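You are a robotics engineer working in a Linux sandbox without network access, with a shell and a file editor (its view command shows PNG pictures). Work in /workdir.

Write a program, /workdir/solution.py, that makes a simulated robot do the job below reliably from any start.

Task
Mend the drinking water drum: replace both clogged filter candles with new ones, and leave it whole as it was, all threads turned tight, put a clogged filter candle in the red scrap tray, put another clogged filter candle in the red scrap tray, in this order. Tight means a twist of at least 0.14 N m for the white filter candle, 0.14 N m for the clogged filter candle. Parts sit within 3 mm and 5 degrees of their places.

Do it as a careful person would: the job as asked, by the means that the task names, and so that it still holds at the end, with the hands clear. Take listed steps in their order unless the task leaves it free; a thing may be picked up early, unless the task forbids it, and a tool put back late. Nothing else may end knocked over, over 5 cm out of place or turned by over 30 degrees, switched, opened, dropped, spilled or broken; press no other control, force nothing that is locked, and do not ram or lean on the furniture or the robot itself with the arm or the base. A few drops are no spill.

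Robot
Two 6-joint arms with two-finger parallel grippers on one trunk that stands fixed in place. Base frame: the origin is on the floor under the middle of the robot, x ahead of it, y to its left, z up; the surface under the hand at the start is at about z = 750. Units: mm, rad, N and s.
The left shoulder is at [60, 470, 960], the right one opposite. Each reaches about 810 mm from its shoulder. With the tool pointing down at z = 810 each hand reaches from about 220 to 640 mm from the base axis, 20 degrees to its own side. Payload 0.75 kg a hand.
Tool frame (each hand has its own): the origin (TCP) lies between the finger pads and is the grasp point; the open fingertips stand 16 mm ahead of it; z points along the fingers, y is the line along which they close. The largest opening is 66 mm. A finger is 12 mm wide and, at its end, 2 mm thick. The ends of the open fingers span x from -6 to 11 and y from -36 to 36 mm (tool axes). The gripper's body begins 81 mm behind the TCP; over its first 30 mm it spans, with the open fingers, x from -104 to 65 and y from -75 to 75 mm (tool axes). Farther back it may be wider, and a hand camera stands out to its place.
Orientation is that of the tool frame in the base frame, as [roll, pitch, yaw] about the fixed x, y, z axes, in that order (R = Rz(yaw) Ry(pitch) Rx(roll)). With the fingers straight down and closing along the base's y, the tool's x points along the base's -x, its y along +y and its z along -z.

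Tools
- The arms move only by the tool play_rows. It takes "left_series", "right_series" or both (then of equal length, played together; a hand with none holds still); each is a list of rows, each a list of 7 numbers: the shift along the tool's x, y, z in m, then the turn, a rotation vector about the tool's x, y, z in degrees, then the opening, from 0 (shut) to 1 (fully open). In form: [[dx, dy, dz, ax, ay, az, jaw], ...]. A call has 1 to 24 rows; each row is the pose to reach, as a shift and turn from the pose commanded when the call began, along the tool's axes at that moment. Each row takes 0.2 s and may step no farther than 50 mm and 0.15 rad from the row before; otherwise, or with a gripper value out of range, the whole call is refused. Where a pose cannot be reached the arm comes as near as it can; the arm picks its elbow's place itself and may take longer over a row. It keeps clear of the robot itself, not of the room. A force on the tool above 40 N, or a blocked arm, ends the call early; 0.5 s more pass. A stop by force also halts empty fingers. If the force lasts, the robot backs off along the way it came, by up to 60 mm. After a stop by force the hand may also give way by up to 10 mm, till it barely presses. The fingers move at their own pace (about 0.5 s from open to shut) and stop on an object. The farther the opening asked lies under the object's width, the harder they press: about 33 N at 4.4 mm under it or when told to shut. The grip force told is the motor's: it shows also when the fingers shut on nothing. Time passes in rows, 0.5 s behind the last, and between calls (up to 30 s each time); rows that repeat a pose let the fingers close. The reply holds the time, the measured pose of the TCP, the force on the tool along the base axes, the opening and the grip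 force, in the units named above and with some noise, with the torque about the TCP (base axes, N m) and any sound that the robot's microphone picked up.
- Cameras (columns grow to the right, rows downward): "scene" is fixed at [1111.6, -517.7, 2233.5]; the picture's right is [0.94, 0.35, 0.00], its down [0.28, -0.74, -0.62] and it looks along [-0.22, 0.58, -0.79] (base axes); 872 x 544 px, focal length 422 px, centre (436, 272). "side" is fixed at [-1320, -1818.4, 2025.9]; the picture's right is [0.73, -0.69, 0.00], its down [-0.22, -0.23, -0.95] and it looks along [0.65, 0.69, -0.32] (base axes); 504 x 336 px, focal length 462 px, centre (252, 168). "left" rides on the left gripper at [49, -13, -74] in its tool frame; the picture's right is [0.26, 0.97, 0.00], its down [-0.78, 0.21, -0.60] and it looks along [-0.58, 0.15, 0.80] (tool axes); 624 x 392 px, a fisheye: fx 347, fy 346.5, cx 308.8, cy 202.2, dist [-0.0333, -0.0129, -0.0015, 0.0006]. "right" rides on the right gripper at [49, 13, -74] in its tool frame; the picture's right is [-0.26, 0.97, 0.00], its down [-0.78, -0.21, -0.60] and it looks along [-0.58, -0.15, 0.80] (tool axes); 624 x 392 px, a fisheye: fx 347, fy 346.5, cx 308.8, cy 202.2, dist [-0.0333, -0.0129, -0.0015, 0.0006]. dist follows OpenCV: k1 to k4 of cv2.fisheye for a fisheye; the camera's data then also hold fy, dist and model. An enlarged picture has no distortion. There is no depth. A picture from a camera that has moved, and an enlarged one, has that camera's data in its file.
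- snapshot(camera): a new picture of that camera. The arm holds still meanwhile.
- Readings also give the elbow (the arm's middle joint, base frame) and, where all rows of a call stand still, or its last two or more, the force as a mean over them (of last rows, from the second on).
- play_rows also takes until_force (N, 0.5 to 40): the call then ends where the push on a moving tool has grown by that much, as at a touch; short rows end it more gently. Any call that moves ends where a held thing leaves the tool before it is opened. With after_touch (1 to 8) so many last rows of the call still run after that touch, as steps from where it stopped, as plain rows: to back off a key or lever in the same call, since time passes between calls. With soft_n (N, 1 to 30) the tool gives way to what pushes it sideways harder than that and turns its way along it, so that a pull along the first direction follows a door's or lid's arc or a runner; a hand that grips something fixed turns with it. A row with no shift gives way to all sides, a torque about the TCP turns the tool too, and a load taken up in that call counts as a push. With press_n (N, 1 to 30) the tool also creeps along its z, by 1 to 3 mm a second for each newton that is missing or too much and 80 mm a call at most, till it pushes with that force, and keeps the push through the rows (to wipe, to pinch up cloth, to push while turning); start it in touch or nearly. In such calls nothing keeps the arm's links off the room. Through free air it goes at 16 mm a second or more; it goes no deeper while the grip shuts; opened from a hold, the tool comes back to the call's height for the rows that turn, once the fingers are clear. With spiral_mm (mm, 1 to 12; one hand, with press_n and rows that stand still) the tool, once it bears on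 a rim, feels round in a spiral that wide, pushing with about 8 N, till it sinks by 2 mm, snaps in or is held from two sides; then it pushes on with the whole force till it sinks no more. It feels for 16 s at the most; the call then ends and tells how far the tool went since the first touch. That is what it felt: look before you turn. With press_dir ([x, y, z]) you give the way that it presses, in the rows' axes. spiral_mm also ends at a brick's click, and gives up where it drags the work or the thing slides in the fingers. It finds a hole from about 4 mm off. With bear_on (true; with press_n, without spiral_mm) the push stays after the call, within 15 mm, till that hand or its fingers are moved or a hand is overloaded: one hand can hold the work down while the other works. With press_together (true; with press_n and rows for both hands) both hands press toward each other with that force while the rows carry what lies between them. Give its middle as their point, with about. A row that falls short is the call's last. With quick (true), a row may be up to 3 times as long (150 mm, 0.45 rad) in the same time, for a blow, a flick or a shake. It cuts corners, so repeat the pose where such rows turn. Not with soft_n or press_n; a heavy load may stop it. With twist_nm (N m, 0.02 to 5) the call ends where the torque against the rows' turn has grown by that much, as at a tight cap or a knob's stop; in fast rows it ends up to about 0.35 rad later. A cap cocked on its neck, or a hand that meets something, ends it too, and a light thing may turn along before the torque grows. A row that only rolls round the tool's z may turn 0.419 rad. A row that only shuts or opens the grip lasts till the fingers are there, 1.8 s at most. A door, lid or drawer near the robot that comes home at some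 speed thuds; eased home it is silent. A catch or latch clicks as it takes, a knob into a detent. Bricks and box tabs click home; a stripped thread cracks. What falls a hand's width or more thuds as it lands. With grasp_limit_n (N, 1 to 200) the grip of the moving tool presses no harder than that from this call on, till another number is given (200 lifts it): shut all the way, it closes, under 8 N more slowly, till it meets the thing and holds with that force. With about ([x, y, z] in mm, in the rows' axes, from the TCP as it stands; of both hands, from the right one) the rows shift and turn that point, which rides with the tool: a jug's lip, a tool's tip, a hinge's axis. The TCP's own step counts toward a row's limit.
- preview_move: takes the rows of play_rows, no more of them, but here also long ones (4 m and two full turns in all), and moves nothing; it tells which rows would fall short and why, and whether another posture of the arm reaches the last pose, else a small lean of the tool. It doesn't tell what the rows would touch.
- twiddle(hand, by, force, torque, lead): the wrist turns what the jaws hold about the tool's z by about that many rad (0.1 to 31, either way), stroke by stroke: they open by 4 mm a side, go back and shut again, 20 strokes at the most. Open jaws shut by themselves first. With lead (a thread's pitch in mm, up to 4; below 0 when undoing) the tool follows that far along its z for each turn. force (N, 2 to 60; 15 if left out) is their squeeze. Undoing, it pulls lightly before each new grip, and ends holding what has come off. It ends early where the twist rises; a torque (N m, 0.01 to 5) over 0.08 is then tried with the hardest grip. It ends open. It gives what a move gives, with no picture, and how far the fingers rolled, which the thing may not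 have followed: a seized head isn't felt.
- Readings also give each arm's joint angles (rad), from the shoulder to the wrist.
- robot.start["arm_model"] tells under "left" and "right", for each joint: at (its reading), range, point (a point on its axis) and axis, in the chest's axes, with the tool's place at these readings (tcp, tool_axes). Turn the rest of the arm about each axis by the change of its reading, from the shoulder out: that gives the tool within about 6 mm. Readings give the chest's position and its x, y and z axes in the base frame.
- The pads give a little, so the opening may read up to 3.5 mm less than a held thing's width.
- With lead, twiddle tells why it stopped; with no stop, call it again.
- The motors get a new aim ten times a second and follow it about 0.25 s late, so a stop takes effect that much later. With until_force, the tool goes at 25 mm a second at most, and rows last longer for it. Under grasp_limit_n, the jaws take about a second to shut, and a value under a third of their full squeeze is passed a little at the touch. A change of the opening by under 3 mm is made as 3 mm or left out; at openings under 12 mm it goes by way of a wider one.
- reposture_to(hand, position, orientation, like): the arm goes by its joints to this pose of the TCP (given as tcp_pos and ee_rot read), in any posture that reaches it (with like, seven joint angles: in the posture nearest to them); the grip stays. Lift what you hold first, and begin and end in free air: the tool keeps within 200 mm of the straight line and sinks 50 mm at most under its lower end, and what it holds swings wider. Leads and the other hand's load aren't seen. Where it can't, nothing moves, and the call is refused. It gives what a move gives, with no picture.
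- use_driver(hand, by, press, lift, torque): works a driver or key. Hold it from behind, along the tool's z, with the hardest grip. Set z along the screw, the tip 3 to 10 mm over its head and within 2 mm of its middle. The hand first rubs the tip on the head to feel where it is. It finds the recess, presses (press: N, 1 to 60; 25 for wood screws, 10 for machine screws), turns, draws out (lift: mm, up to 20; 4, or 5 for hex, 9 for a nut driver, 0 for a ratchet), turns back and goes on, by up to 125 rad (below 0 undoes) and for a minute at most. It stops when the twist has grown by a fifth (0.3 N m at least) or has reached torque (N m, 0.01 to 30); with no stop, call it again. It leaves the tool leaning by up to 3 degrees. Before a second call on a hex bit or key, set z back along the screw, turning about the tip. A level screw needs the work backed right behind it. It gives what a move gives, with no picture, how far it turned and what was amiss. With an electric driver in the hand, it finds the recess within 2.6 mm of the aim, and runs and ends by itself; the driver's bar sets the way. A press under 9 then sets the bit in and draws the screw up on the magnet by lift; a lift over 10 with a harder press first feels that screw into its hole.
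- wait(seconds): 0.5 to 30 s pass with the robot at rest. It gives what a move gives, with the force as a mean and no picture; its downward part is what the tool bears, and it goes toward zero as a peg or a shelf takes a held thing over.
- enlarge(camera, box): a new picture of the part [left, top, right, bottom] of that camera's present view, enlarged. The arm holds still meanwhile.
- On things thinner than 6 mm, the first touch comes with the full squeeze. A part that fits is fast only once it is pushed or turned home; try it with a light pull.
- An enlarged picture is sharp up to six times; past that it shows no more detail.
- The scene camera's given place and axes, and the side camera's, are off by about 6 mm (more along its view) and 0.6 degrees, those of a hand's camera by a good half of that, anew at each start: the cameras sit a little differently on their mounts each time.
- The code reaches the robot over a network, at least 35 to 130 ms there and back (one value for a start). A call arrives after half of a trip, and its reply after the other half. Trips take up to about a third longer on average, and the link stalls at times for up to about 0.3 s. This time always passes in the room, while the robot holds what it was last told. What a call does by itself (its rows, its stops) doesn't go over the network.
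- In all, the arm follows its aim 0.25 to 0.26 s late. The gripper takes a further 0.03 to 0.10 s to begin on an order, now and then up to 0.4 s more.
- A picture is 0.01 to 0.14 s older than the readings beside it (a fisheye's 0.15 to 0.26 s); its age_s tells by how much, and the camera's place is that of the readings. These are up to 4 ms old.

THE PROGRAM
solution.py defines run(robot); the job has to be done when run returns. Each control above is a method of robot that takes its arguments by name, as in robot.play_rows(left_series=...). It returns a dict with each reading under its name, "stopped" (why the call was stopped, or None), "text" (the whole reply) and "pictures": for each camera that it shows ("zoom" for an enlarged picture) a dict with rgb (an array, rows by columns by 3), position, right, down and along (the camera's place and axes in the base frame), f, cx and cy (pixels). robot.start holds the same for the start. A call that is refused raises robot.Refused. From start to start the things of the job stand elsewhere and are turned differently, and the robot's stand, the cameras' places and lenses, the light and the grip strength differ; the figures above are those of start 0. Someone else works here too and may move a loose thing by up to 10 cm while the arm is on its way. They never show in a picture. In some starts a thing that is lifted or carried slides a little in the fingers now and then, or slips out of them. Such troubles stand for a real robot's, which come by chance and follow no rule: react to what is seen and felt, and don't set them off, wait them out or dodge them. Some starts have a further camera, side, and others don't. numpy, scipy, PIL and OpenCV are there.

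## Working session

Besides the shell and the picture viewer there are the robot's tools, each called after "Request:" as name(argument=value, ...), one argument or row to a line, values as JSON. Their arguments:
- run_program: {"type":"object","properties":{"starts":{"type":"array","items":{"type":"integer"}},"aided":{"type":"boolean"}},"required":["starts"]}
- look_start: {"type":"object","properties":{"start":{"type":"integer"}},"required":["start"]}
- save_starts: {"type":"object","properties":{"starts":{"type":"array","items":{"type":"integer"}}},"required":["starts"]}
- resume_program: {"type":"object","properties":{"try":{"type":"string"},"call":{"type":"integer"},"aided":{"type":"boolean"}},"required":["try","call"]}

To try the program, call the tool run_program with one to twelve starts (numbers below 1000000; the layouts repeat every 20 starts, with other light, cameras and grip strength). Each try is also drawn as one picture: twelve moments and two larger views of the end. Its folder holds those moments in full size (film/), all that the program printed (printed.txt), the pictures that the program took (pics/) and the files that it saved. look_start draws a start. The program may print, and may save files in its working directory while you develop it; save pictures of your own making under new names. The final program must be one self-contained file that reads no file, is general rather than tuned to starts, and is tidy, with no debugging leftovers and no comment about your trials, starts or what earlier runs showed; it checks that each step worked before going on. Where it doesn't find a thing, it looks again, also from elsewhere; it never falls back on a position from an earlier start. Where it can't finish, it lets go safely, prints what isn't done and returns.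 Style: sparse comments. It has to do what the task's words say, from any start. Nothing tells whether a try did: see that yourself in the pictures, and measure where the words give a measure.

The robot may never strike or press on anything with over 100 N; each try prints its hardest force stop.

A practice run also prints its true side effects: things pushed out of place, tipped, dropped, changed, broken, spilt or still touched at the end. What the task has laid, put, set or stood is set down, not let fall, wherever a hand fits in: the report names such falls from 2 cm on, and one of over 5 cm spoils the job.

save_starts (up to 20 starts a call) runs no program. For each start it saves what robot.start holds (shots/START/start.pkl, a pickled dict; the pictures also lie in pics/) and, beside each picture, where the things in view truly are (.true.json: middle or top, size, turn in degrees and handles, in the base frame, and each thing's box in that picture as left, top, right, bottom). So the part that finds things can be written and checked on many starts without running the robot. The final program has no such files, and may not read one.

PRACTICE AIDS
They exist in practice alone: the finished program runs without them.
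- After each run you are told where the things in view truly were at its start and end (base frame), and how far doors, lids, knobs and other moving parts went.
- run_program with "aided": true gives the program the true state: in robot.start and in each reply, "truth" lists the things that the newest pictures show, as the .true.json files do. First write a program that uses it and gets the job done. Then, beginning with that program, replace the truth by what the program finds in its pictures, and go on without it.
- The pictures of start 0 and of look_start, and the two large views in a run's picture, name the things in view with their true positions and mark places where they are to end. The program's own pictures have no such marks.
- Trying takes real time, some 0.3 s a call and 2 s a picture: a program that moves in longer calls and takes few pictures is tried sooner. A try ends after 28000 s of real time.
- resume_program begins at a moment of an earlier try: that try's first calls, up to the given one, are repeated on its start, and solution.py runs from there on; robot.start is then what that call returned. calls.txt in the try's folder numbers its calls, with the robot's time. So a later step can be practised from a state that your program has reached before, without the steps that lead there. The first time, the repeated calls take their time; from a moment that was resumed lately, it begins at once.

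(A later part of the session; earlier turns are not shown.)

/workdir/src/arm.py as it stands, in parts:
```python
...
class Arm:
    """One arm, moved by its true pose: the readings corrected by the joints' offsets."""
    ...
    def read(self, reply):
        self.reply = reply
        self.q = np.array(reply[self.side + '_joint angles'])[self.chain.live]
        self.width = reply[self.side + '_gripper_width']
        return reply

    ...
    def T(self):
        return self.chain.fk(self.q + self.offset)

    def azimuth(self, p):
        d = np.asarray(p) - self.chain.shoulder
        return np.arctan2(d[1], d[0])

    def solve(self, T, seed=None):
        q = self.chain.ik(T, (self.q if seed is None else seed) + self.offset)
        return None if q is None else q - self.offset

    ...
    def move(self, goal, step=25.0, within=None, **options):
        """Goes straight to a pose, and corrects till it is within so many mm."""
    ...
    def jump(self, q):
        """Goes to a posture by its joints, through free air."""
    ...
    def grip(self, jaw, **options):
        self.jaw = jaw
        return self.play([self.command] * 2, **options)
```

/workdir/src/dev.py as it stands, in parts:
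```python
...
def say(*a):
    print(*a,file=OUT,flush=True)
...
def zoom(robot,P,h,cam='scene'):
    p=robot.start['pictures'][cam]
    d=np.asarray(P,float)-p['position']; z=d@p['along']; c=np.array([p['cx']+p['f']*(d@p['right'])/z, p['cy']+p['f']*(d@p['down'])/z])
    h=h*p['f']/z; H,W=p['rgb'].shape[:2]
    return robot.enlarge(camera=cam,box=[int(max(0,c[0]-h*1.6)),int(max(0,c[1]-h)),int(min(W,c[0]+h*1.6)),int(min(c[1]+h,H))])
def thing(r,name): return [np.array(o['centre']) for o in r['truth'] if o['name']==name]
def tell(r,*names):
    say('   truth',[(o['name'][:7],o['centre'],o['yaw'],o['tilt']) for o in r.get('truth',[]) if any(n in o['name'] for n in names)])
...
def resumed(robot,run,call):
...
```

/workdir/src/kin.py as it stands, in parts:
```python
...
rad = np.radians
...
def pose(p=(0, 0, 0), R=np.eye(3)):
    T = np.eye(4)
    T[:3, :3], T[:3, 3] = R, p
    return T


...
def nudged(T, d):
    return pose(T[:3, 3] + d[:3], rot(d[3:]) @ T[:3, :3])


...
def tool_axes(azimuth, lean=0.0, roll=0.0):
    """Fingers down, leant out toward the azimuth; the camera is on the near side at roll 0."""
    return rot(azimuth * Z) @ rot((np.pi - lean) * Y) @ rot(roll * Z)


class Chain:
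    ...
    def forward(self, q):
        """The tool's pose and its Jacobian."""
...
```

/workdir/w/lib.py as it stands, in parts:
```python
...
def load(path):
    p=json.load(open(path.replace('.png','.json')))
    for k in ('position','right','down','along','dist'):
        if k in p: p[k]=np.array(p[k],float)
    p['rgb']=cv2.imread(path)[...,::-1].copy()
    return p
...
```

```bash
cd /workdir && cat src/m5.py && cat w/lib.py w/g.py && cat w/t6.py
```

```text
def main(robot):
    L=Arm(robot,'left'); R=Arm(robot,'right'); ARMS.update(left=L,right=R)
    cam=robot.start['pictures']['scene']['position']
    L.jump(L.solve(pose([400,450,1080],tool_axes(0))))
    p=np.array([380,-230,1060.]); a=np.arctan2(*(cam-p)[1::-1])
    for az in (a+np.pi/2,a+np.pi):
        R.jump(R.solve(pose(p,tool_axes(az)))); zoom(robot,p+[0,0,90],150); say(R.T)
    R.jump(R.solve(pose([400,-100,1080],tool_axes(0.5))))
    zoom(robot,[150,-470,850],260); zoom(robot,[150,-470,850],260,'side')
    R.jump(R.solve(pose([330,-450,1080],tool_axes(0,0,3.0)),seed=np.array([0,0,1.5,0,1.5,3]))); robot.snapshot(camera='right')
import pickle, numpy as np, cv2, json,sys,glob
def load(path):
    p=json.load(open(path.replace('.png','.json')))
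    for k in ('position','right','down','along','dist'):
        if k in p: p[k]=np.array(p[k],float)
    p['rgb']=cv2.imread(path)[...,::-1].copy()
    return p
def proj(p,X):
    d=np.asarray(X,float)-p['position']
    x,y,z=d@p['right'],d@p['down'],d@p['along']
    if p.get('model')=='fisheye':
        r=np.hypot(x,y)+1e-9; th=np.arctan2(r,z); k=p['dist']
        td=th*(1+k[0]*th**2+k[1]*th**4+k[2]*th**6+k[3]*th**8)
        return np.stack([p['cx']+p['f']*td*x/r,p['cy']+p['fy']*td*y/r],-1)
    return np.stack([p['cx']+p['f']*x/z,p['cy']+p['f']*y/z],-1)
def circ(c,r,n=90):
    a=np.linspace(0,2*np.pi,n)
    return np.asarray(c,float)+r*np.stack([np.cos(a),np.sin(a),0*a],-1)
def draw(im,uv,col=(0,255,0),s=1):
    cv2.polylines(im,[np.round(((uv+0.5)*s-0.5)*16).astype(np.int32)],False,col,1,cv2.LINE_AA,4)
def grid(T,n,path):
    T=list(T)
    h=max(t.shape[0] for t in T); w=max(t.shape[1] for t in T)
    T=[np.pad(t,((0,h-t.shape[0]),(0,w-t.shape[1]),(0,0))) for t in T]
    while len(T)%n: T.append(np.zeros_like(T[0]))
    m=np.vstack([np.hstack(T[r*n:r*n+n]) for r in range(len(T)//n)])
    cv2.imwrite(path,m[...,::-1])
import sys
from lib import *
d=glob.glob(f'../runs/{sys.argv[1]}*')[0]
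s,LOG=pickle.load(open(d+'/log.pkl','rb'))
sc=float(sys.argv[3]); want=[int(a) for a in sys.argv[4:]]
T=[]
for e in LOG:
    if e['r'].get('pictures') and (not want or e['n'] in want):
        for c,p in e['r']['pictures'].items():
            im=p['rgb']; k=sc*624/im.shape[1]
            im=cv2.resize(im,None,fx=k,fy=k,interpolation=cv2.INTER_AREA if k<1 else cv2.INTER_CUBIC); cv2.putText(im,f"{e['n']}{c[0]}",(5,18),0,0.6,(0,255,0),2); T.append(im)
grid(T,int(sys.argv[2]),'o.png')
from t5 import *
import os
def model2(lid,ex):
    P=[];D=[];K=[]
    def add(Q,k):
        P.append((Q[1:]+Q[:-1])/2); D.append(np.diff(Q,axis=0)*0.01); K.append(np.full(len(Q)-1,k))
    add(circ(lid+[0,0,ex[0]],ex[5],150),0)
    C=[lid+[-145,-635,759],lid+[415,-635,759],lid+[415,235,759],lid+[-145,235,759]]
    for k in (0,2,3): add(np.linspace(C[k],C[(k+1)%4],100),1)
    m=ex[6]; C=[lid+[-42+m,-595+m,ex[7]],lid+[128-m,-595+m,ex[7]],lid+[128-m,-375-m,ex[7]],lid+[-42+m,-375-m,ex[7]]]
    for k in range(4):
        a,b=C[k],C[(k+1)%4]; u=unit(b-a); add(np.linspace(a+25*u,b-25*u,30),2)
    C=[lid+[ex[1],-416,ex[2]],lid+[ex[3],-416,ex[4]],lid+[ex[3],4,ex[4]],lid+[ex[1],4,ex[2]]]
    for k in (0,2,3): add(np.linspace(C[k],C[(k+1)%4],50),3)
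    return np.vstack(P),np.vstack(D),np.concatenate(K)
ex0=np.array([919,222,761,372,1022,113,0,814.])
for run,lid,side,q0 in (('005_start8',[480,350,0],'left',[2.3,.3,-.3,-5.3,.3,0]),('005_start8',[480,350,0],'right',[1.4,1.5,-2,-4.1,.8,.8]),('005_start2',[530,250,0],'left',[-1.7,1,-1,3.2,1,3]),('005_start2',[530,250,0],'right',[.5,1.5,-3,-1.6,3.5,0])):
    s,LOG=pickle.load(open(f'../runs/{run}/log.pkl','rb')); lid=np.array(lid,float); c=Chain(s,side)
    S=[e for e in LOG if e['tag']=='snap' and e['side']==side]
    pics=[e['r']['pictures'][side] for e in S]; imgs=[cv2.GaussianBlur(p['rgb'].astype(np.float32),(0,0),0.7) for p in pics]
    qs=[c.ik(e['T'],e['q']) for e in S]; M=[inv(e['T'])@camT(p) for e,p in zip(S,pics)]
    N=len(S); sig=np.r_[np.full(6,rad(3)),3,3,3,np.full(3,rad(.4)),np.array([3,5,3,10,3,.3,1,1]),np.tile(rad([.3,.3,.3,.3,.3,.3]),N)]
    x=np.zeros(len(sig)); x[:6]=rad(q0)/sig[:6]
    def cam(v,i): return withT(pics[i],c.fk(qs[i]+v[:6]+v[20+6*i:26+6*i])@nudged(M[i],v[6:12]))
    for w in (8,6,4,3,3):
        v=x*sig; P,D,K=model2(lid,ex0+v[12:20]); obs=[edges(cam(v,i),imgs[i],P,D,w,K) for i in range(N)]
        def f(x):
            v=x*sig; P=model2(lid,ex0+v[12:20])[0]
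            return np.concatenate([((proj(cam(v,i),P[ok])-E[ok])*n[ok]).sum(1) for i,(E,n,ok) in enumerate(obs)])
        for it in range(3):
            r=f(x); J=np.array([(f(x+1e-4*e)-r)/1e-4 for e in np.eye(len(x))]).T; W=1/(1+(r/(w/5))**2)/4
            x=x-np.linalg.solve(J.T@(J*W[:,None])+np.eye(len(x)),J.T@(W*r)+x)
    v=x*sig; print(run,side,'med',np.median(abs(r)).round(2),'dq',np.degrees(v[:6]),'mount',v[6:9],np.degrees(v[9:12]),'ex',ex0+v[12:20])
    for i in range(N): print('   ',qs[i],np.degrees(v[20+6*i:26+6*i]).round(1),gap(c.fk(qs[i]),c.fk(qs[i]+v[:6]+v[20+6*i:26+6*i]))[:3].round(1))
```

```bash
cd /workdir && cat w/t5.py && cat src/m3.py src/m4.py && cat runs/008_start8/log.txt | cut -c1-260 | tail -50; cat shots/0/pics/000_scene.true.json | head -c 5000
```

```text
import sys; sys.path.insert(0,'../src')
from kin import *
from lib import proj,circ,draw,grid,pickle
from scipy.optimize import least_squares
np.set_printoptions(precision=2,suppress=True,linewidth=200)
def camT(p): 
    return pose(p['position'],Rotation.from_matrix(np.c_[p['right'],p['down'],p['along']]).as_matrix())
def withT(p,T): 
    q=dict(p); q.update(position=T[:3,3],right=T[:3,0],down=T[:3,1],along=T[:3,2]); return q
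def model(lid,ex):
    P=[];D=[];K=[]
    def add(Q,k):
        P.append((Q[1:]+Q[:-1])/2); D.append(np.diff(Q,axis=0)*0.01); K.append(np.full(len(Q)-1,k))
    add(circ(lid+[0,0,ex[0]],113,150),0)
    C=[lid+[-145,-635,759],lid+[415,-635,759],lid+[415,235,759],lid+[-145,235,759]]
    for k in (0,2,3): add(np.linspace(C[k],C[(k+1)%4],100),1)
    C=[lid+[-42,-595,814],lid+[128,-595,814],lid+[128,-375,814],lid+[-42,-375,814]]
    for k in range(4):
        a,b=C[k],C[(k+1)%4]; u=unit(b-a); add(np.linspace(a+25*u,b-25*u,30),2)
    C=[lid+[ex[1],-416,ex[2]],lid+[ex[3],-416,ex[4]],lid+[ex[3],4,ex[4]],lid+[ex[1],4,ex[2]]]
    for k in (0,2,3): add(np.linspace(C[k],C[(k+1)%4],50),3)
    return np.vstack(P),np.vstack(D),np.concatenate(K)
def edges(p,img,P,D,w,K):
    uv=proj(p,P); t=proj(p,P+D)-uv; t/=norm(t,axis=1)[:,None]+1e-12; n=np.c_[t[:,1],-t[:,0]]
    s=np.arange(-w-2,w+2.01,0.5); G=(uv[:,None]+s[None,:,None]*n[:,None]).astype(np.float32)
    prof=sum(cv2.remap(img,*(G+k*t[:,None].astype(np.float32)).transpose(2,0,1),cv2.INTER_LINEAR,borderMode=cv2.BORDER_REPLICATE) for k in (-1.5,0,1.5))/3
    d=prof[:,4:]-prof[:,:-4]; g=norm(d,axis=2); s=s[2:-2]
    dark=np.minimum(prof[:,4:].max(2),prof[:,:-4].max(2))<60
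    g[dark]=0
    red=prof[...,0]-2*prof[...,1]+prof[...,2]; gr=abs(red[:,4:]-red[:,:-4]); g[K==2]=np.where(dark,0,gr)[K==2]
    sc=g*np.exp(-0.5*(s/(0.7*w))**2); i=np.clip(sc.argmax(1),1,len(s)-2); a=np.arange(len(P))
    for _ in range(2): i=np.clip(i+(g[a,i+1]>g[a,i])*1-(g[a,i-1]>g[a,i])*1,1,len(s)-2)
    off=s[i]+0.5*np.clip(0.5*(g[a,i-1]-g[a,i+1])/(g[a,i-1]-2*g[a,i]+g[a,i+1]-1e-6),-1,1)
    ok=(g[a,i]>12)&(uv[:,0]>3)&(uv[:,0]<620)&(uv[:,1]>3)&(uv[:,1]<388)&((P-p['position'])@p['along']>20)
    return uv+off[:,None]*n,n,ok
def fit(p,lid,ex):
    img=cv2.GaussianBlur(p['rgb'].astype(np.float32),(0,0),0.7); T0=camT(p); P,D,K=model(lid,ex); best=None
    for a,b in [(0,0),(1,0),(-1,0),(0,1),(0,-1),(1,1),(-1,1),(1,-1),(-1,-1)]:
        x=np.r_[0,0,0,T0[:3,:3]@[a*0.04,b*0.04,0]]
        for w in (16,12,8,6,4,3):
            E,n,ok=edges(withT(p,nudged(T0,x)),img,P,D,w,K)
            f=lambda x: np.r_[((proj(withT(p,nudged(T0,x)),P[ok])-E[ok])*n[ok]).sum(1),x[:3]/10,x[3:]/0.05]
            x=least_squares(f,x,loss='cauchy',f_scale=w/6,x_scale=[1,1,1,.005,.005,.005],max_nfev=6).x
        r=f(x)[:-6]; sc=np.exp(-r**2/2).sum()
        if best is None or sc>best[0]: best=(sc,x,E[ok],ok,n[ok])
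    return best
if __name__=='__main__':
  ex=[919,222,761,372,1022]; OUT={}
  for run,lid in (('005_start8',[480,350,0]),('005_start2',[530,250,0])):
    s,LOG=pickle.load(open(f'../runs/{run}/log.pkl','rb')); lid=np.array(lid,float); TT=[]
    for e in LOG:
        if e['tag']!='snap': continue
        side=e['side']; p=e['r']['pictures'][side]; sc,x,E,ok,n=fit(p,lid,ex)
        T0=camT(p); T1=nudged(T0,x); tool=T1@inv(T0)@e['T']; d=gap(e['T'],tool)
        c=Chain(s,side); J=c.forward(e['q'])[1]
        print(side,int(sc),'q',e['q'],'dx',d[:3].round(1),np.degrees(d[3:]).round(1),'dq',np.degrees(np.linalg.solve(J,d)).round(1))
        im=p['rgb'].copy(); P,D,K=model(lid,ex)
        for u in proj(withT(p,T1),P[(P-T1[:3,3])@T1[:3,2]>20]): cv2.circle(im,(int(u[0]+.5),int(u[1]+.5)),1,(0,200,0),-1)
        TT.append(cv2.resize(im,None,fx=0.66,fy=0.66,interpolation=cv2.INTER_AREA))
    grid(TT[:8]+TT[11:],4,f'o_{run}.png')
def main(robot):
    L=Arm(robot,'left'); R=Arm(robot,'right'); ARMS.update(left=L,right=R)
    L.offset=rad([2.32,.79,-1.24,-5.19,1.01,.1]); R.offset=rad([1.53,1.01,-.79,-4.44,.21,.88])
    D=np.array([480,350,0.])
    def snap(*n):
        r=robot.snapshot(camera='left'); tell(r,*n); say('   T',L.T[:3,3],L.T[:3,2])
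    def mv(T,**k):
        L.move(T,**k); d=gap(L.T,T); say('   err',d[:3],np.degrees(d[3:]),'lag',np.degrees(L.lag).round(1).tolist())
    park=D+[170,170,0]
    A=tool_axes(L.azimuth((D+park)/2),rad(22))
    K=pose(D+[0,0,946]-9*A[:,2],A)
    up=lambda T,z: nudged(T,np.r_[0,0,z,0,0,0])
    mv(up(K,70),step=40); mv(up(K,30),within=1); snap('lid')
    mv(K,step=10,within=1); snap('lid'); L.grip(0); snap('lid')
    mv(up(K,35),step=10); snap('lid')
    P=pose(K[:3,3]+park-D,A)
    mv(up(P,35)); snap('lid'); mv(up(P,-135)); snap('lid'); mv(up(P,-156),step=6,learn=False); snap('lid'); L.grip(1); mv(up(P,-110)); snap('lid'); mv(up(P,60))
    A=tool_axes(L.azimuth(D))
    mv(pose(D+[0,0,1020]+70*A[:,0],A),step=40); snap('lid','clog')
    c=D+[0,50,912]; G=pose(c-[0,0,24],tool_axes(L.azimuth(c)))
    mv(up(G,60),within=1); snap('clog')
    mv(G,step=12,within=1); snap('clog'); L.grip(0); snap('clog')
    zoom(robot,c+[0,0,60],170)
    r=L.read(robot.twiddle(hand='left',by=-3.0,lead=-1.5)); snap('clog','drum')
    r=L.read(robot.twiddle(hand='left',by=-25.0,lead=-1.5)); snap('clog','drum')
def main(robot):
    L,R=resumed(robot,'007_start8',72)
    def snap(*n):
        r=robot.snapshot(camera='left'); tell(r,*n); say('   T',L.T[:3,3],L.T[:3,2]); return r
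    def roll(deg,step=23,hold=0,**k):
        n=int(max(1,np.ceil(abs(deg)/step)))
        return L.read(robot.play_rows(left_series=[[0,0,0,0,0,deg*min(i,n)/n,L.jaw] for i in range(1,n+1+hold)],**k))
    up=lambda T,z: nudged(T,np.r_[0,0,z,0,0,0])
    L.jaw=0.95; roll(0)
    L.command=L.q-rad([0,.3,0,0,0,0]); L.lag=rad([[-0.25, 0.3, -0.3, -0.15, -0.2, -0.3], [0.25, 1.9, 0.8, 0.15, 0.3, 0.3]])
    c=np.array([486,404,912+7.]); G=pose(c-[0,0,26],tool_axes(L.azimuth(c),0,-2.8))
    L.move(up(L.T,70)); q=L.solve(up(G,50)); q[5]=-2.8; L.jump(q); G=up(L.T,0); G=pose(c-[0,0,26],tool_axes(L.azimuth(c),0,2.8))
    L.move(up(G,30)); L.move(G,step=12,within=1); L.grip(0); snap('clog','r drum')
    for k in range(5):
        L.command[5]+=rad(60); roll(-60); 
        T=L.T; L.move(up(T,5),learn=False); r=snap('clog','r drum')
        cs=sorted(thing(r,'clogged filter candle'),key=lambda p:-p[1])
        if thing(r,'filter drum')[0][2]<838.5 and cs[0][2]>860: break
        L.move(T,learn=False)
    else: return
    T=L.T; A=tool_axes(L.azimuth(c))
    L.move(up(T,22)); snap('clog')
    q=L.q.copy(); q[5]=0; L.follow([q]); snap('clog'); T=L.T
    for dx in (20,35):
        L.move(pose(T[:3,3]+dx*T[:3,0],T[:3,:3]),within=2); snap('clog')
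    L.move(up(L.T,50)); snap('clog'); zoom(robot,c-[0,0,60],120)
    L.move(up(L.T,90)); snap('clog'); zoom(robot,c+[0,0,90],140)
#80 t105.8 play l 3  [485.5, 405.5, 893.6] q [ 0.11  0.34  1.68  0.09  1.11 -1.77] F [3.0, -1.2, 9.8] M [0.16, 0.32, -0.12] w 46.2
#81 t106.8 play l 2  [483.3, 406.6, 898.2] q [ 0.11  0.34  1.67  0.09  1.14 -1.75] F [-4.8, 0.8, -10.5] M [-0.13, -0.33, 0.01] w 46.2
#82 snapshot left 
   truth [('clogged', [483.0, 409.0, 860.0], -15.0, 1), ('clogged', [487.0, 307.0, 849.0], -89.0, 0), ('filter ', [486.0, 357.0, 838.0], -89.0, 0)]
   T [485.44 405.88 897.  ] [-0.01  0.   -1.  ]
#83 t107.8 play l 2  [485.3, 405.9, 895.7] q [ 0.11  0.34  1.68  0.09  1.11 -1.76] F [14.9, -1.4, 2.8] M [0.12, 0.65, -0.01] w 46.2
#84 t109.0 play l 3  [485.7, 406.3, 895.2] q [ 0.11  0.33  1.68  0.09  1.1  -0.73] F [13.7, 0.0, -1.7] M [0.23, 0.33, -0.02] w 46.2
#85 t110.0 play l 2  [483.1, 405.0, 898.7] q [ 0.11  0.33  1.67  0.09  1.13 -0.72] F [-3.3, 0.6, -10.7] M [0.0, -0.32, -0.01] w 46.2
#86 snapshot left 
   truth [('clogged', [482.0, 406.0, 860.0], 43.0, 1), ('clogged', [487.0, 307.0, 849.0], -88.0, 0), ('filter ', [485.0, 357.0, 838.0], -88.0, 0)]
   T [484.91 403.75 898.1 ] [-0.01 -0.   -1.  ]
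#87 t111.0 play l 2  [485.7, 405.3, 896.2] q [ 0.11  0.33  1.68  0.09  1.1  -0.73] F [15.8, -1.7, 0.3] M [-0.03, 0.51, 0.04] w 46.2
#88 t112.2 play l 3  [485.7, 407.4, 895.5] q [0.11 0.33 1.68 0.08 1.1  0.3 ] F [9.0, -0.1, -4.6] M [0.01, 0.02, 0.05] w 46.2
#89 t113.2 play l 2  [483.6, 406.4, 900.0] q [0.11 0.33 1.67 0.09 1.13 0.31] F [-2.8, 0.4, -10.5] M [0.0, -0.33, -0.04] w 46.2
#90 snapshot left 
   truth [('clogged', [482.0, 406.0, 861.0], 103.0, 2), ('clogged', [487.0, 306.0, 849.0], -88.0, 0), ('filter ', [485.0, 356.0, 838.0], -88.0, 0)]
   T [485.93 404.92 899.35] [-0.  0. -1.]
#91 t114.2 play l 2  [481.3, 405.1, 919.5] q [0.12 0.31 1.63 0.09 1.22 0.31] F [-1.1, 0.6, -11.6] M [-0.11, -0.32, 0.05] w 46.2
#92 snapshot left 
   truth [('clogged', [479.0, 405.0, 881.0], 103.0, 2), ('clogged', [487.0, 306.0, 849.0], -88.0, 0)]
   T [483.3  404.67 918.56] [-0.02  0.01 -1.  ]
#93 t115.3 play l 2  [481.3, 404.6, 920.2] q [0.12 0.31 1.62 0.09 1.22 0.  ] F [-1.7, 0.6, -10.8] M [0.06, -0.36, 0.03] w 46.2
#94 snapshot left 
   truth [('clogged', [479.0, 406.0, 882.0], 85.0, 3), ('clogged', [487.0, 306.0, 849.0], -88.0, 0)]
   T [483.47 404.44 920.27] [-0.02  0.01 -1.  ]
#95 t116.3 play l 2  [461.0, 407.0, 919.1] q [0.12 0.25 1.72 0.09 1.18 0.  ] F [19.6, -1.2, -2.4] M [-0.07, 0.35, 0.01] w 46.2
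#96 t117.3 play l 2  [461.5, 406.8, 922.0] q [0.12 0.25 1.72 0.09 1.19 0.  ] F [2.5, -0.5, -9.0] M [-0.04, 0.19, -0.02] w 46.2
#97 snapshot left 
   truth [('clogged', [459.0, 408.0, 883.0], 85.0, 3), ('clogged', [487.0, 306.0, 849.0], -88.0, 0)]
   T [463.6  406.91 921.92] [-0.02  0.01 -1.  ]
#98 t118.4 play l 2  [446.2, 410.0, 922.2] q [0.11 0.21 1.78 0.09 1.18 0.  ] F [16.7, -3.0, -2.3] M [0.05, 0.34, 0.02] w 46.2
#99 snapshot left 
   truth [('clogged', [443.0, 412.0, 884.0], 85.0, 3), ('clogged', [487.0, 306.0, 849.0], -88.0, 0)]
   T [448.88 410.84 921.84] [-0.03  0.01 -1.  ]
#100 t119.6 play l 3  [448.4, 409.4, 972.8] q [0.11 0.16 1.67 0.09 1.33 0.  ] F [-1.4, -0.7, -10.9] M [0.0, -0.35, 0.01] w 46.2
#101 snapshot left 
   truth [('clogged', [446.0, 411.0, 934.0], 85.0, 3), ('clogged', [487.0, 306.0, 849.0], -88.0, 0)]
   T [450.93 410.56 972.98] [-0.03  0.01 -1.  ]
Traceback (most recent call last):
  File "solution.py", line 245, in run
    try: main(Spy(robot))
         ~~~~^^^^^^^^^^^^
  File "solution.py", line 285, in main
    L.move(up(L.T,50)); snap('clog'); zoom(robot,c-[0,0,60],120)
                                      ~~~~^^^^^^^^^^^^^^^^^^^^^^
  File "solution.py", line 237, in zoom
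    p=robot.start['pictures'][cam]
      ~~~~~~~~~~~~~~~~~~~~~~~^^^^^
KeyError: 'scene'

{"time_s": 0.0, "things": [{"name": "drum lid", "centre": [430.0, 250.0, 930.0], "size": [226.0, 226.0, 43.0], "yaw": -90.0, "tilt": 0, "foot_top_z": [909.0, 952.0], "box": [307, 257, 367, 306]}, {"name": "white filter candle", "centre": [335.0, -195.0, 826.0], "size": [52.0, 52.0, 127.0], "yaw": -90.0, "tilt": 0, "foot_top_z": [763.0, 890.0], "box": [244, 373, 268, 398]}, {"name": "white filter candle", "centre": [335.0, -285.0, 826.0], "size": [52.0, 52.0, 127.0], "yaw": -90.0, "tilt": 0, "foot_top_z": [763.0, 890.0], "box": [227, 398, 253, 423]}, {"name": "scrap", "top": [473.0, -235.0, 763.0], "size": [214.0, 164.0], "yaw": -90.0}, {"name": "filter drum", "centre": [430.0, 250.0, 838.0], "size": [223.0, 223.0, 158.0], "yaw": -90.0, "tilt": 0, "foot_top_z": [759.0, 917.0], "box": [312, 283, 370, 325]}, {"name": "red scrap tray", "centre": [473.0, -235.0, 786.0], "size": [220.0, 170.0, 55.0], "yaw": -90.0, "tilt": 0, "foot_top_z": [759.0, 814.0], "box": [247, 376, 325, 456]}, {"name": "filter board", "centre": [565.0, 50.0, 762.0], "size": [870.0, 560.0, 25.0], "yaw": -90.0, "tilt": 0, "foot_top_z": [750.0, 775.0], "box": [217, 253, 457, 505]}]}
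```

View /workdir/start0/pics/000_scene.png

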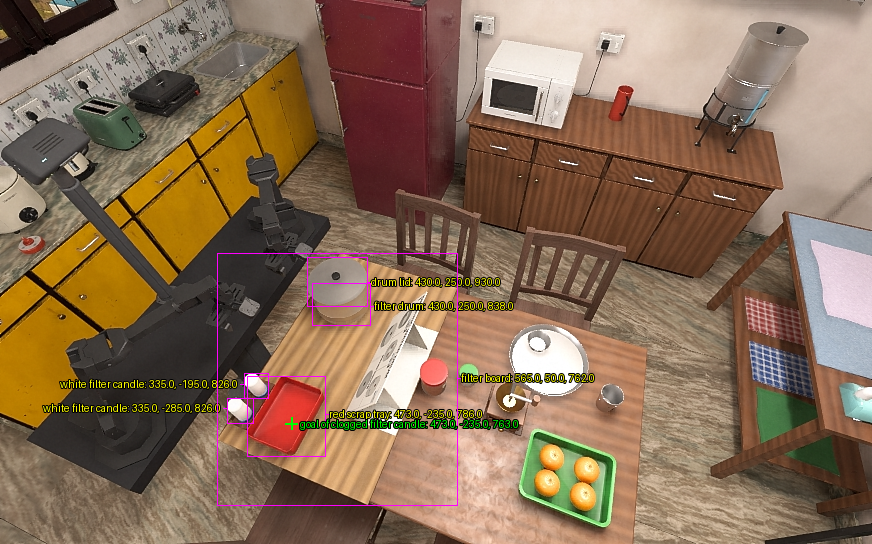

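View /workdir/w/o.png

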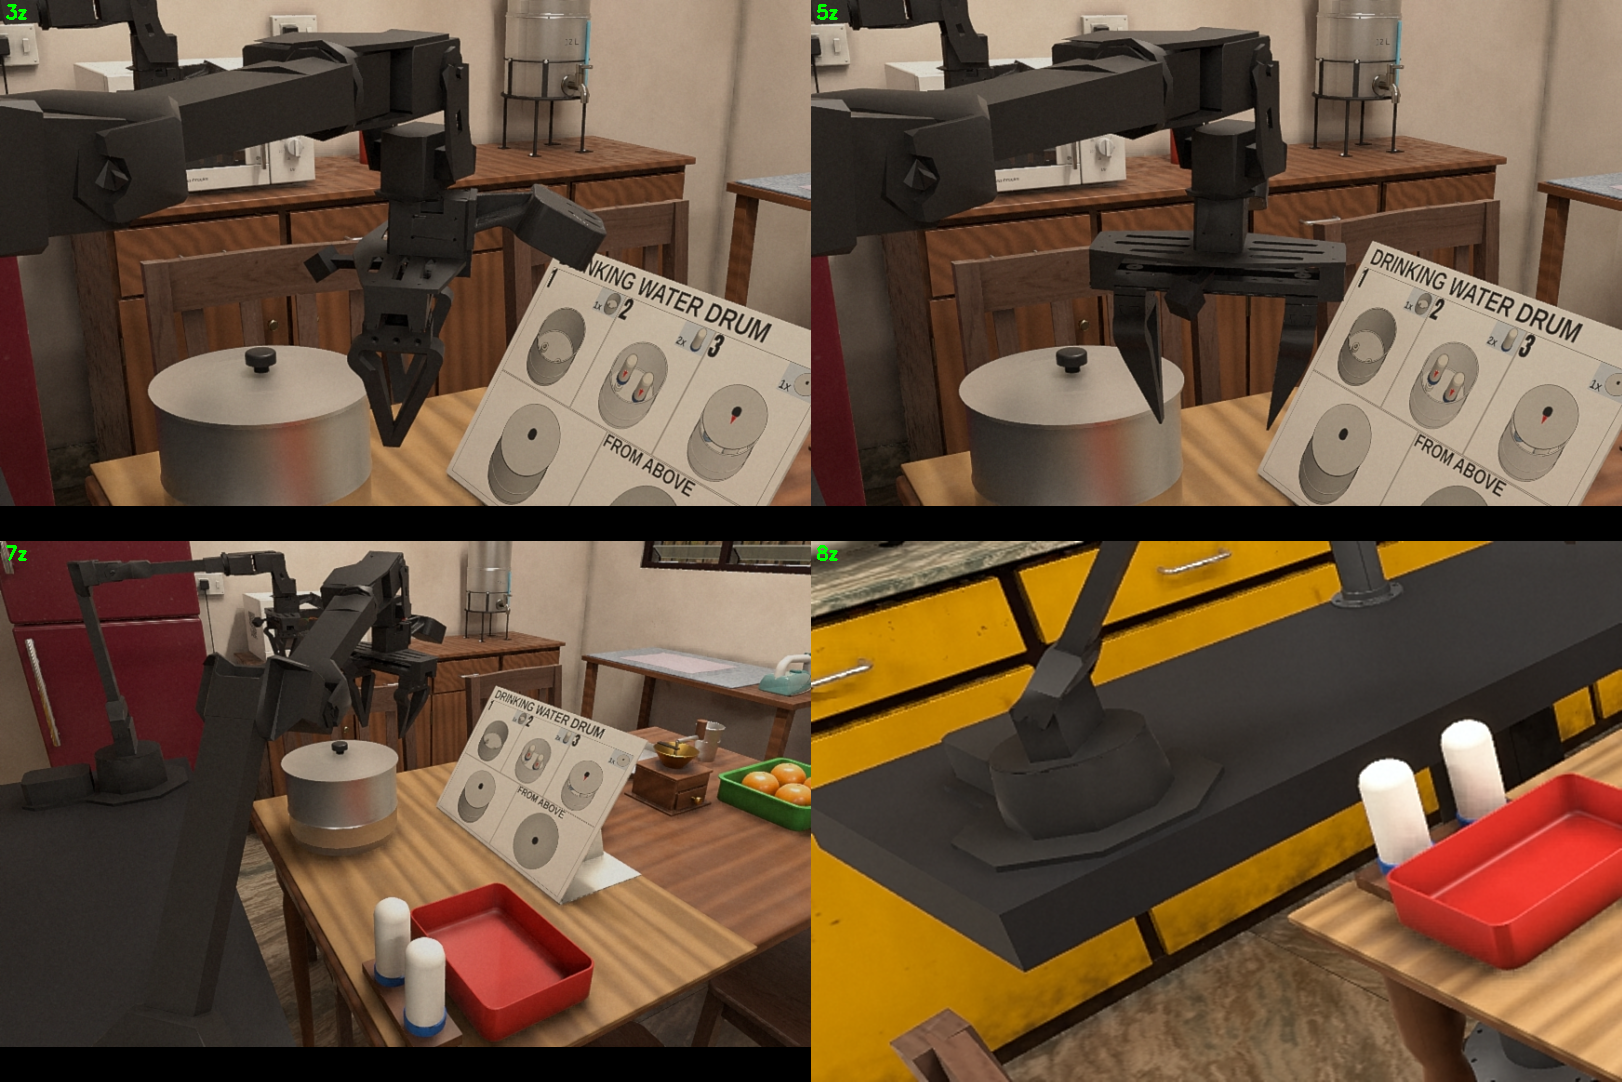

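```bash
cd /workdir/w && cat > t7.py <<'E'
import sys; sys.path.insert(0,'../src')
from kin import *
import pickle
import matplotlib
E
python3 -c "import matplotlib" ; cat > t7.py <<'E'
import sys; sys.path.insert(0,'../src')
from kin import *
import pickle
np.set_printoptions(precision=2,suppress=True,linewidth=200)
s,LOG=pickle.load(open('../runs/006_start8/log.pkl','rb')); c=Chain(s,'left')
A=[]
for a,b in zip(LOG,LOG[1:]):
    if a['name']=='twiddle': break
    if a['name']!='play_rows': continue
    r=a['r']; q,cmd,_=b['arms']['left']; J=c.forward(q)[1].copy(); J[:3]/=1000
    tau=J.T@np.r_[r['left_force'],r['left_ft_torque']]
    A.append(np.r_[np.degrees(q-cmd),tau]); print(a['n'],A[-1],r['left_gripper_width'])
A=np.array(A)
for j in range(6): print(j,np.polyfit(rad(A[:,j]),A[:,6+j],1),np.corrcoef(A[:,j],A[:,6+j])[0,1])
E
python3 t7.py; sed -n 1,200p ../runs/007_start8/log.txt | cut -c1-250 | tail -42
```

```text
1 [-0.05 -0.45 -0.24  0.36 -0.08 -0.22  0.73 -1.66 -1.03  0.26 -0.12 -0.02] 65.9
2 [-0.55 -0.32 -0.64  1.    0.34 -1.05 -0.37 -2.48 -2.96 -0.1  -0.75  0.04] 65.9
3 [-0.23  1.63 -0.53  0.26  0.2  -0.02 -0.42 -0.29 -4.55 -0.14 -2.63  0.03] 65.9
4 [ 0.1  -0.47  0.63  0.21 -0.18 -0.07  0.24  1.13  4.91  0.07  2.78 -0.02] 65.9
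5 [ 0.14 -0.56 -0.3   0.21 -0.06 -0.07 -0.   -2.29 -2.54  0.05 -0.84  0.05] 65.9
6 [ 0.08 -0.54  0.63  0.21  0.11 -0.19  0.44  0.67  3.98  0.16  2.55  0.  ] 65.9
8 [-0.03 -0.82 -0.12  0.75  0.38 -0.76 -0.06 -2.79 -2.92  0.03 -0.63  0.05] 65.9
9 [-0.36 -0.58  0.57  0.83  0.3  -0.64 -0.34  1.02  4.92  0.03  2.9   0.02] 65.9
10 [-0.03  1.36  0.4   0.29  0.27  0.04  0.02  3.85  3.03  0.04  0.61  0.  ] 65.9
11 [ 0.01 -0.74 -0.35  0.58  0.63 -0.19  0.11 -2.36 -1.88 -0.09 -0.1  -0.04] 65.9
12 [-0.16 -0.79 -0.23  0.95  0.39 -0.92  0.69 -2.67 -3.03  0.17 -0.74 -0.  ] 65.9
14 [-0.05 -0.79 -0.23  0.55  0.39 -0.12 -0.17 -1.98 -0.07  0.26  0.39  0.05] 30.8
16 [-0.05  1.47  0.78  0.39  0.29  0.12  0.46  4.63  3.9   0.2   0.58  0.  ] 31.1
18 [ 0.02 -0.24  1.3   0.52 -0.21 -0.17  0.73  3.75  7.54 -0.33  4.94 -0.  ] 31.1
20 [ 0.02 -0.11 -0.27  1.04  0.85 -0.72 -0.83 -2.76 -2.46  0.04 -0.76  0.04] 30.5
22 [ 0.02 -0.29 -0.3   0.96  0.39 -0.4  -0.1  -4.78 -3.76  0.42 -0.95  0.01] 30.5
24 [ 0.02 -0.06 -0.25  0.56  0.27 -0.23 -0.13 -2.13 -0.82  0.13  0.06  0.07] 65.9
25 [-0.1   2.36  0.55  0.98  0.1  -0.39  0.67  5.11  3.51  0.    0.82  0.04] 65.9
27 [-0.3  -0.19  0.79  0.83  0.01 -0.13  0.38  3.58  7.2  -0.34  5.03  0.04] 65.9
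28 [-0.49  0.93  0.41  0.45 -0.64 -0.68 -0.55 -0.22 -5.23  0.01 -3.84 -0.03] 65.9
30 [ 0.13 -0.53  0.71  0.48  0.33 -0.36  0.66  1.32  5.79  0.03  3.73 -0.01] 65.9
31 [ 0.07 -0.71  0.27  0.48 -0.36  0.01  0.32 -0.78  0.5   0.03  0.5  -0.02] 65.9
32 [ 0.07 -0.49  0.13  0.37  0.27  0.15 -0.14 -0.93  0.73  0.02  1.23  0.01] 65.9
33 [ 0.07  1.15  0.11  0.39 -0.13 -0.05  0.15 -0.26 -3.6   0.26 -2.49  0.03] 65.9
34 [ 0.07  1.32  0.11  0.36 -0.19 -0.51  0.02  1.22 -1.77 -0.07 -2.13 -0.08] 65.9
36 [-0.05 -0.82 -0.09  0.64  0.25 -0.48  0.31 -2.95 -2.76  0.23 -0.36 -0.  ] 65.9
37 [-0.15 -0.74 -0.12  0.56  0.08 -0.31 -0.65 -2.81 -2.49 -0.07 -0.27  0.01] 65.9
38 [ 0.29  1.4  -0.12  0.26  0.02 -0.19  0.21  0.74 -1.97 -0.09 -1.82 -0.08] 65.9
39 [ 0.23  1.41 -0.01  0.75  0.12 -0.51  0.76  0.59 -3.52  0.31 -2.39 -0.08] 65.9
40 [ 0.23  1.41  0.68  0.94 -0.17  0.07  0.98  2.46  1.07  0.43 -0.08  0.1 ] 65.6
42 [ 0.23  1.41  0.68  0.77 -0.17 -0.05  0.42  1.4   0.39  0.35 -0.19  0.11] 45.6
0 [61.82  0.17] 0.4677088173882032
1 [90.64 -0.37] 0.6135951565725636
2 [360.51  -1.  ] 0.820355645803504
3 [6.74 0.01] 0.16688925321708772
4 [31.99  0.09] 0.08016515863653757
5 [1.09 0.02] 0.1301980032139284
#48 snapshot left 
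   truth [('clogged', [486.0, 401.0, 849.0], -61.0, 0), ('clogged', [485.0, 301.0, 849.0], -91.0, 0), ('filter ', [486.0, 351.0, 838.0], -91.0, 0)]
   T [487.45 399.28 887.5 ] [ 0.05 -0.   -1.  ]
#49 t48.7 play l 3 {'press_n': 15} [485.4, 401.1, 888.1] q [0.13 0.33 1.73 0.09 1.03 1.04] F [-2.8, 0.6, 18.8] M [0.62, 1.19, -0.16] w 45.9
#50 snapshot left 
   truth [('clogged', [487.0, 401.0, 849.0], -30.0, 0), ('clogged', [485.0, 301.0, 849.0], -91.0, 0), ('filter ', [486.0, 351.0, 838.0], -91.0, 0)]
   T [487.69 398.81 886.99] [ 0.05 -0.   -1.  ]
#51 t51.3 play l 10 {'press_n': 15} [487.6, 401.6, 887.4] q [0.12 0.33 1.73 0.09 1.01 2.78] F [2.1, 0.4, 25.3] M [0.21, 0.66, -0.19] w 45.6
#52 snapshot left 
   truth [('clogged', [487.0, 401.0, 849.0], 71.0, 0), ('clogged', [485.0, 301.0, 849.0], -91.0, 0), ('filter ', [486.0, 351.0, 838.0], -91.0, 0)]
   T [489.64 399.59 886.06] [ 0.06 -0.01 -1.  ]
#53 t52.4 play l 1  [487.0, 400.9, 877.5] q [0.12 0.35 1.74 0.09 1.   2.78] F [2.8, -1.9, 6.8] M [0.25, 0.31, -0.09] w 59.4
#54 t56.4 play l 17  [486.1, 401.0, 874.6] q [ 0.12  0.35  1.74  0.09  1.   -2.87] F [3.1, 1.4, 4.2] M [-0.1, 0.22, 0.02] w 59.7
#55 snapshot left 
   truth [('clogged', [488.0, 404.0, 849.0], 70.0, 0), ('clogged', [484.0, 304.0, 849.0], -92.0, 0), ('filter ', [486.0, 354.0, 838.0], -92.0, 0)]
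   T [488.45 399.07 873.02] [ 0.05 -0.01 -1.  ]
#56 t57.9 play l 1  [486.2, 402.6, 874.1] q [ 0.12  0.35  1.74  0.09  1.   -2.88] F [1.5, 0.1, 5.2] M [0.46, 0.26, -0.01] w 45.9
#57 t61.9 play l 17  [485.1, 404.3, 873.7] q [0.12 0.35 1.74 0.09 1.   2.77] F [3.8, 0.4, 8.2] M [0.57, 0.16, -0.07] w 46.2
#58 snapshot left 
   truth [('clogged', [487.0, 403.0, 851.0], 33.0, 0), ('clogged', [484.0, 303.0, 849.0], -91.0, 0), ('filter ', [486.0, 353.0, 838.0], -91.0, 0)]
   T [487.15 401.92 872.69] [ 0.04 -0.   -1.  ]
#59 t62.9 play l 1  [485.2, 402.6, 873.7] q [0.12 0.35 1.74 0.09 1.   2.79] F [-5.9, 0.9, 1.0] M [-0.03, -0.28, 0.01] w 59.1
#60 t66.9 play l 17  [485.4, 401.7, 872.8] q [ 0.13  0.35  1.74  0.09  1.   -2.87] F [-1.3, -0.4, 1.5] M [0.01, -0.13, -0.01] w 59.1
#61 t68.4 play l 1  [485.2, 402.7, 872.8] q [ 0.12  0.35  1.74  0.09  1.   -2.88] F [-4.6, 0.9, 0.6] M [0.24, -0.42, 0.02] w 46.2
#62 t72.6 play l 17  [484.4, 404.9, 872.5] q [0.12 0.35 1.74 0.08 1.   2.78] F [-1.3, 1.8, 4.5] M [0.67, 0.05, -0.07] w 45.9
#63 snapshot left 
   truth [('clogged', [486.0, 404.0, 853.0], -1.0, 0), ('clogged', [485.0, 304.0, 849.0], -91.0, 0), ('filter ', [486.0, 354.0, 838.0], -91.0, 0)]
   T [487.14 402.96 871.83] [ 0.04  0.   -1.  ]
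#64 t73.4 play l 1  [484.1, 402.7, 872.5] q [0.12 0.35 1.74 0.09 1.   2.79] F [-1.7, 0.2, 3.5] M [0.06, 0.27, -0.11] w 59.1
#65 t77.6 play l 17  [484.5, 401.7, 872.0] q [ 0.12  0.35  1.74  0.09  1.   -2.87] F [-7.0, 1.2, 0.5] M [-0.05, -0.29, 0.04] w 59.1
#66 t79.1 play l 1  [484.9, 403.0, 872.0] q [ 0.12  0.35  1.74  0.09  1.   -2.88] F [-4.2, -0.8, 3.9] M [0.7, 0.12, -0.01] w 45.6
#67 t83.0 play l 17  [483.9, 406.5, 872.1] q [0.12 0.35 1.74 0.08 1.01 2.78] F [-4.1, 2.2, 4.4] M [0.37, -0.23, 0.01] w 45.6
#68 snapshot left 
   truth [('clogged', [486.0, 405.0, 854.0], -39.0, 0), ('clogged', [487.0, 305.0, 849.0], -89.0, 0), ('filter ', [487.0, 355.0, 838.0], -89.0, 0)]
   T [486.22 404.08 871.36] [ 0.03  0.   -1.  ]
#69 t84.1 play l 1  [484.8, 403.3, 872.3] q [0.12 0.35 1.74 0.09 1.   2.79] F [3.8, 0.3, 1.9] M [-0.04, 0.26, 0.0] w 59.7
#70 t88.1 play l 17  [484.1, 402.2, 872.0] q [ 0.12  0.35  1.74  0.09  1.   -2.88] F [-2.4, 0.2, 3.1] M [0.05, 0.22, -0.01] w 59.7
#71 t89.6 play l 1  [484.7, 403.2, 872.0] q [ 0.12  0.35  1.74  0.09  1.   -2.88] F [-5.6, 0.3, 2.9] M [0.51, -0.01, 0.01] w 46.2
#72 t93.6 play l 17  [484.2, 405.4, 872.1] q [0.12 0.35 1.74 0.08 1.01 2.77] F [4.2, 0.9, 7.6] M [0.36, 0.48, -0.16] w 46.2
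#73 snapshot left 
   truth [('clogged', [486.0, 404.0, 856.0], -75.0, 0), ('clogged', [489.0, 304.0, 849.0], -88.0, 0), ('filter ', [487.0, 354.0, 838.0], -88.0, 0)]
   T [486.82 403.11 871.64] [ 0.03  0.   -1.  ]Traceback (most recent call last):
  File "<string>", line 1, in <module>
    import matplotlib
ModuleNotFoundError: No module named 'matplotlib'
```

```bash
cd /workdir && cat > src/m6.py <<'E'
def main(robot):
    L,R=resumed(robot,'008_start8',101) if 0 else resumed2(robot,'008_start8',101)
    def snap(*n):
        r=robot.snapshot(camera='left'); tell(r,*n); say('   T',L.T[:3,3],L.T[:3,2],'lag',np.degrees(L.q-L.command)); return r
    def roll(deg,step=23,hold=0,**k):
        n=int(max(1,np.ceil(abs(deg)/step)))
        r=L.read(robot.play_rows(left_series=[[0,0,0,0,0,deg*min(i,n)/n,L.jaw] for i in range(1,n+1+hold)],**k))
        L.command[5]=L.q[5] if r['stopped'] else L.command[5]-rad(deg)
        return r
    up=lambda T,z: nudged(T,np.r_[0,0,z,0,0,0])
    def state(r):
        cs=sorted(thing(r,'clogged filter candle'),key=lambda p:-p[2]); return cs[0],cs[1]+[-4,100,0]
    zoom(robot,[483,406,900],150)
    q=L.solve(pose([440,406,990],tool_axes(L.azimuth([483,406,0])))); L.jump(q); snap('clog','r drum')
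    A=tool_axes(L.azimuth([483,406,0]))
    L.move(pose([440,406,925],A)); snap('clog','r drum')
    L.move(pose([450,406,908],A)); snap('clog','r drum')
    for off in (6,4,2.5,0):
        G=pose([486,405+off,906],A); L.move(G,within=1); c,s=state(snap('clog','r drum'))
        G[:2,3]=L.T[:2,3]+s[:2]+[0,off]-c[:2]+[0.5,0]; L.move(G,within=1); snap('clog','r drum')
        L.move(up(G,-14),step=5,learn=False); c,s=state(snap('clog','r drum')); say('OFF',off,c,s)
        if off: L.move(G,step=8,learn=False)
    roll(-160); snap('clog','r drum')
    for k in range(7):
        r=roll(325,twist_nm=0.12); snap('clog','r drum')
        if r['stopped']: break
        L.grip(0.9); snap('clog'); roll(-325); L.grip(0)
def resumed2(robot,run,call):
    s,log=pickle.load(open(f'/workdir/runs/{run}/log.pkl','rb'))
    st=dict(s); st['pictures']=pickle.load(open('/workdir/shots/8/start.pkl','rb'))['pictures']
    for e in log[:call]: st.update({k:v for k,v in e['r'].items() if k not in('pictures',)})
    st['arm_model']=pickle.load(open('/workdir/shots/8/start.pkl','rb'))['arm_model']
    robot.start=st; robot.n=call; LOG.extend(log[:call])
    L=Arm(robot,'left'); R=Arm(robot,'right'); ARMS.update(left=L,right=R)
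    for a in (L,R): a.q,a.command,a.offset=log[call-1]['arms'][a.side]
    L.jaw=0.0
    return L,R
E
cat src/kin.py src/arm.py src/dev.py src/m6.py > solution.py; python3 - <<'E'
import pickle
s,log=pickle.load(open('/workdir/runs/008_start8/log.pkl','rb')); print(s.keys(),len(log),log[-1]['n'],log[-1]['name'])
E
tail -3 runs/008_start8/calls.txt | cut -c1-200
```

```text
dict_keys(['stopped', 'text', 't', 'left_tcp_pos', 'left_ee_rot', 'left_force', 'left_ft_torque', 'left_gripper_width', 'left_gripper_force', 'left_joint angles', 'left_elbow', 'right_tcp_pos', 'right_ee_rot', 'right_force', 'right_ft_torque', 'right_gripper_width', 'right_gripper_force', 'right_joint angles', 'right_elbow', "left joints allow a turn about the tool's z of", 'chest position', 'chest axes', 'truth', 'pictures', 'arm_model']) 101 101 snapshot
99 118.4 s snapshot
100 119.6 s play_rows
101 119.7 s snapshot
```

Request:
resume_program(
  try="008_start8",
  call=101,
  aided=true,
)

```text
start 8: the program ran to its end; ended at 247 s after 97 calls; force stops 0; side effects: none; picture: runs/010_start8/film.png
truly, at the start (base frame, mm): drum lid middle [480.0, 350.0, 930.0], turned -90.0 degrees; white filter candle middle [385.0, -95.0, 826.0], turned -90.0 degrees; white filter candle middle [385.0, -185.0, 826.0], turned -90.0 degrees; scrap top [523.0, -135.0, 763.0], turned -90.0 degrees; filter drum middle [480.0, 350.0, 838.0], turned -90.0 degrees; red scrap tray middle [523.0, -135.0, 786.0], turned -90.0 degrees
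truly, at the end (base frame, mm): drum lid middle [698.0, 576.0, 780.0], turned -100.0 degrees; white filter candle middle [385.0, -95.0, 826.0], turned -90.0 degrees; white filter candle middle [385.0, -185.0, 826.0], turned -90.0 degrees; clogged filter candle middle [573.0, 374.0, 855.0], turned 5.0 degrees; clogged filter candle middle [476.0, 348.0, 849.0], turned -165.0 degrees; scrap top [523.0, -135.0, 763.0], turned -90.0 degrees; filter drum middle [525.0, 361.0, 838.0], turned -165.0 degrees; filter board middle [615.0, 150.0, 762.0], turned -90.0 degrees; red scrap tray middle [523.0, -135.0, 786.0], turned -90.0 degrees; filter leaflet middle [796.0, 144.0, 892.0], turned -90.0 degrees
```

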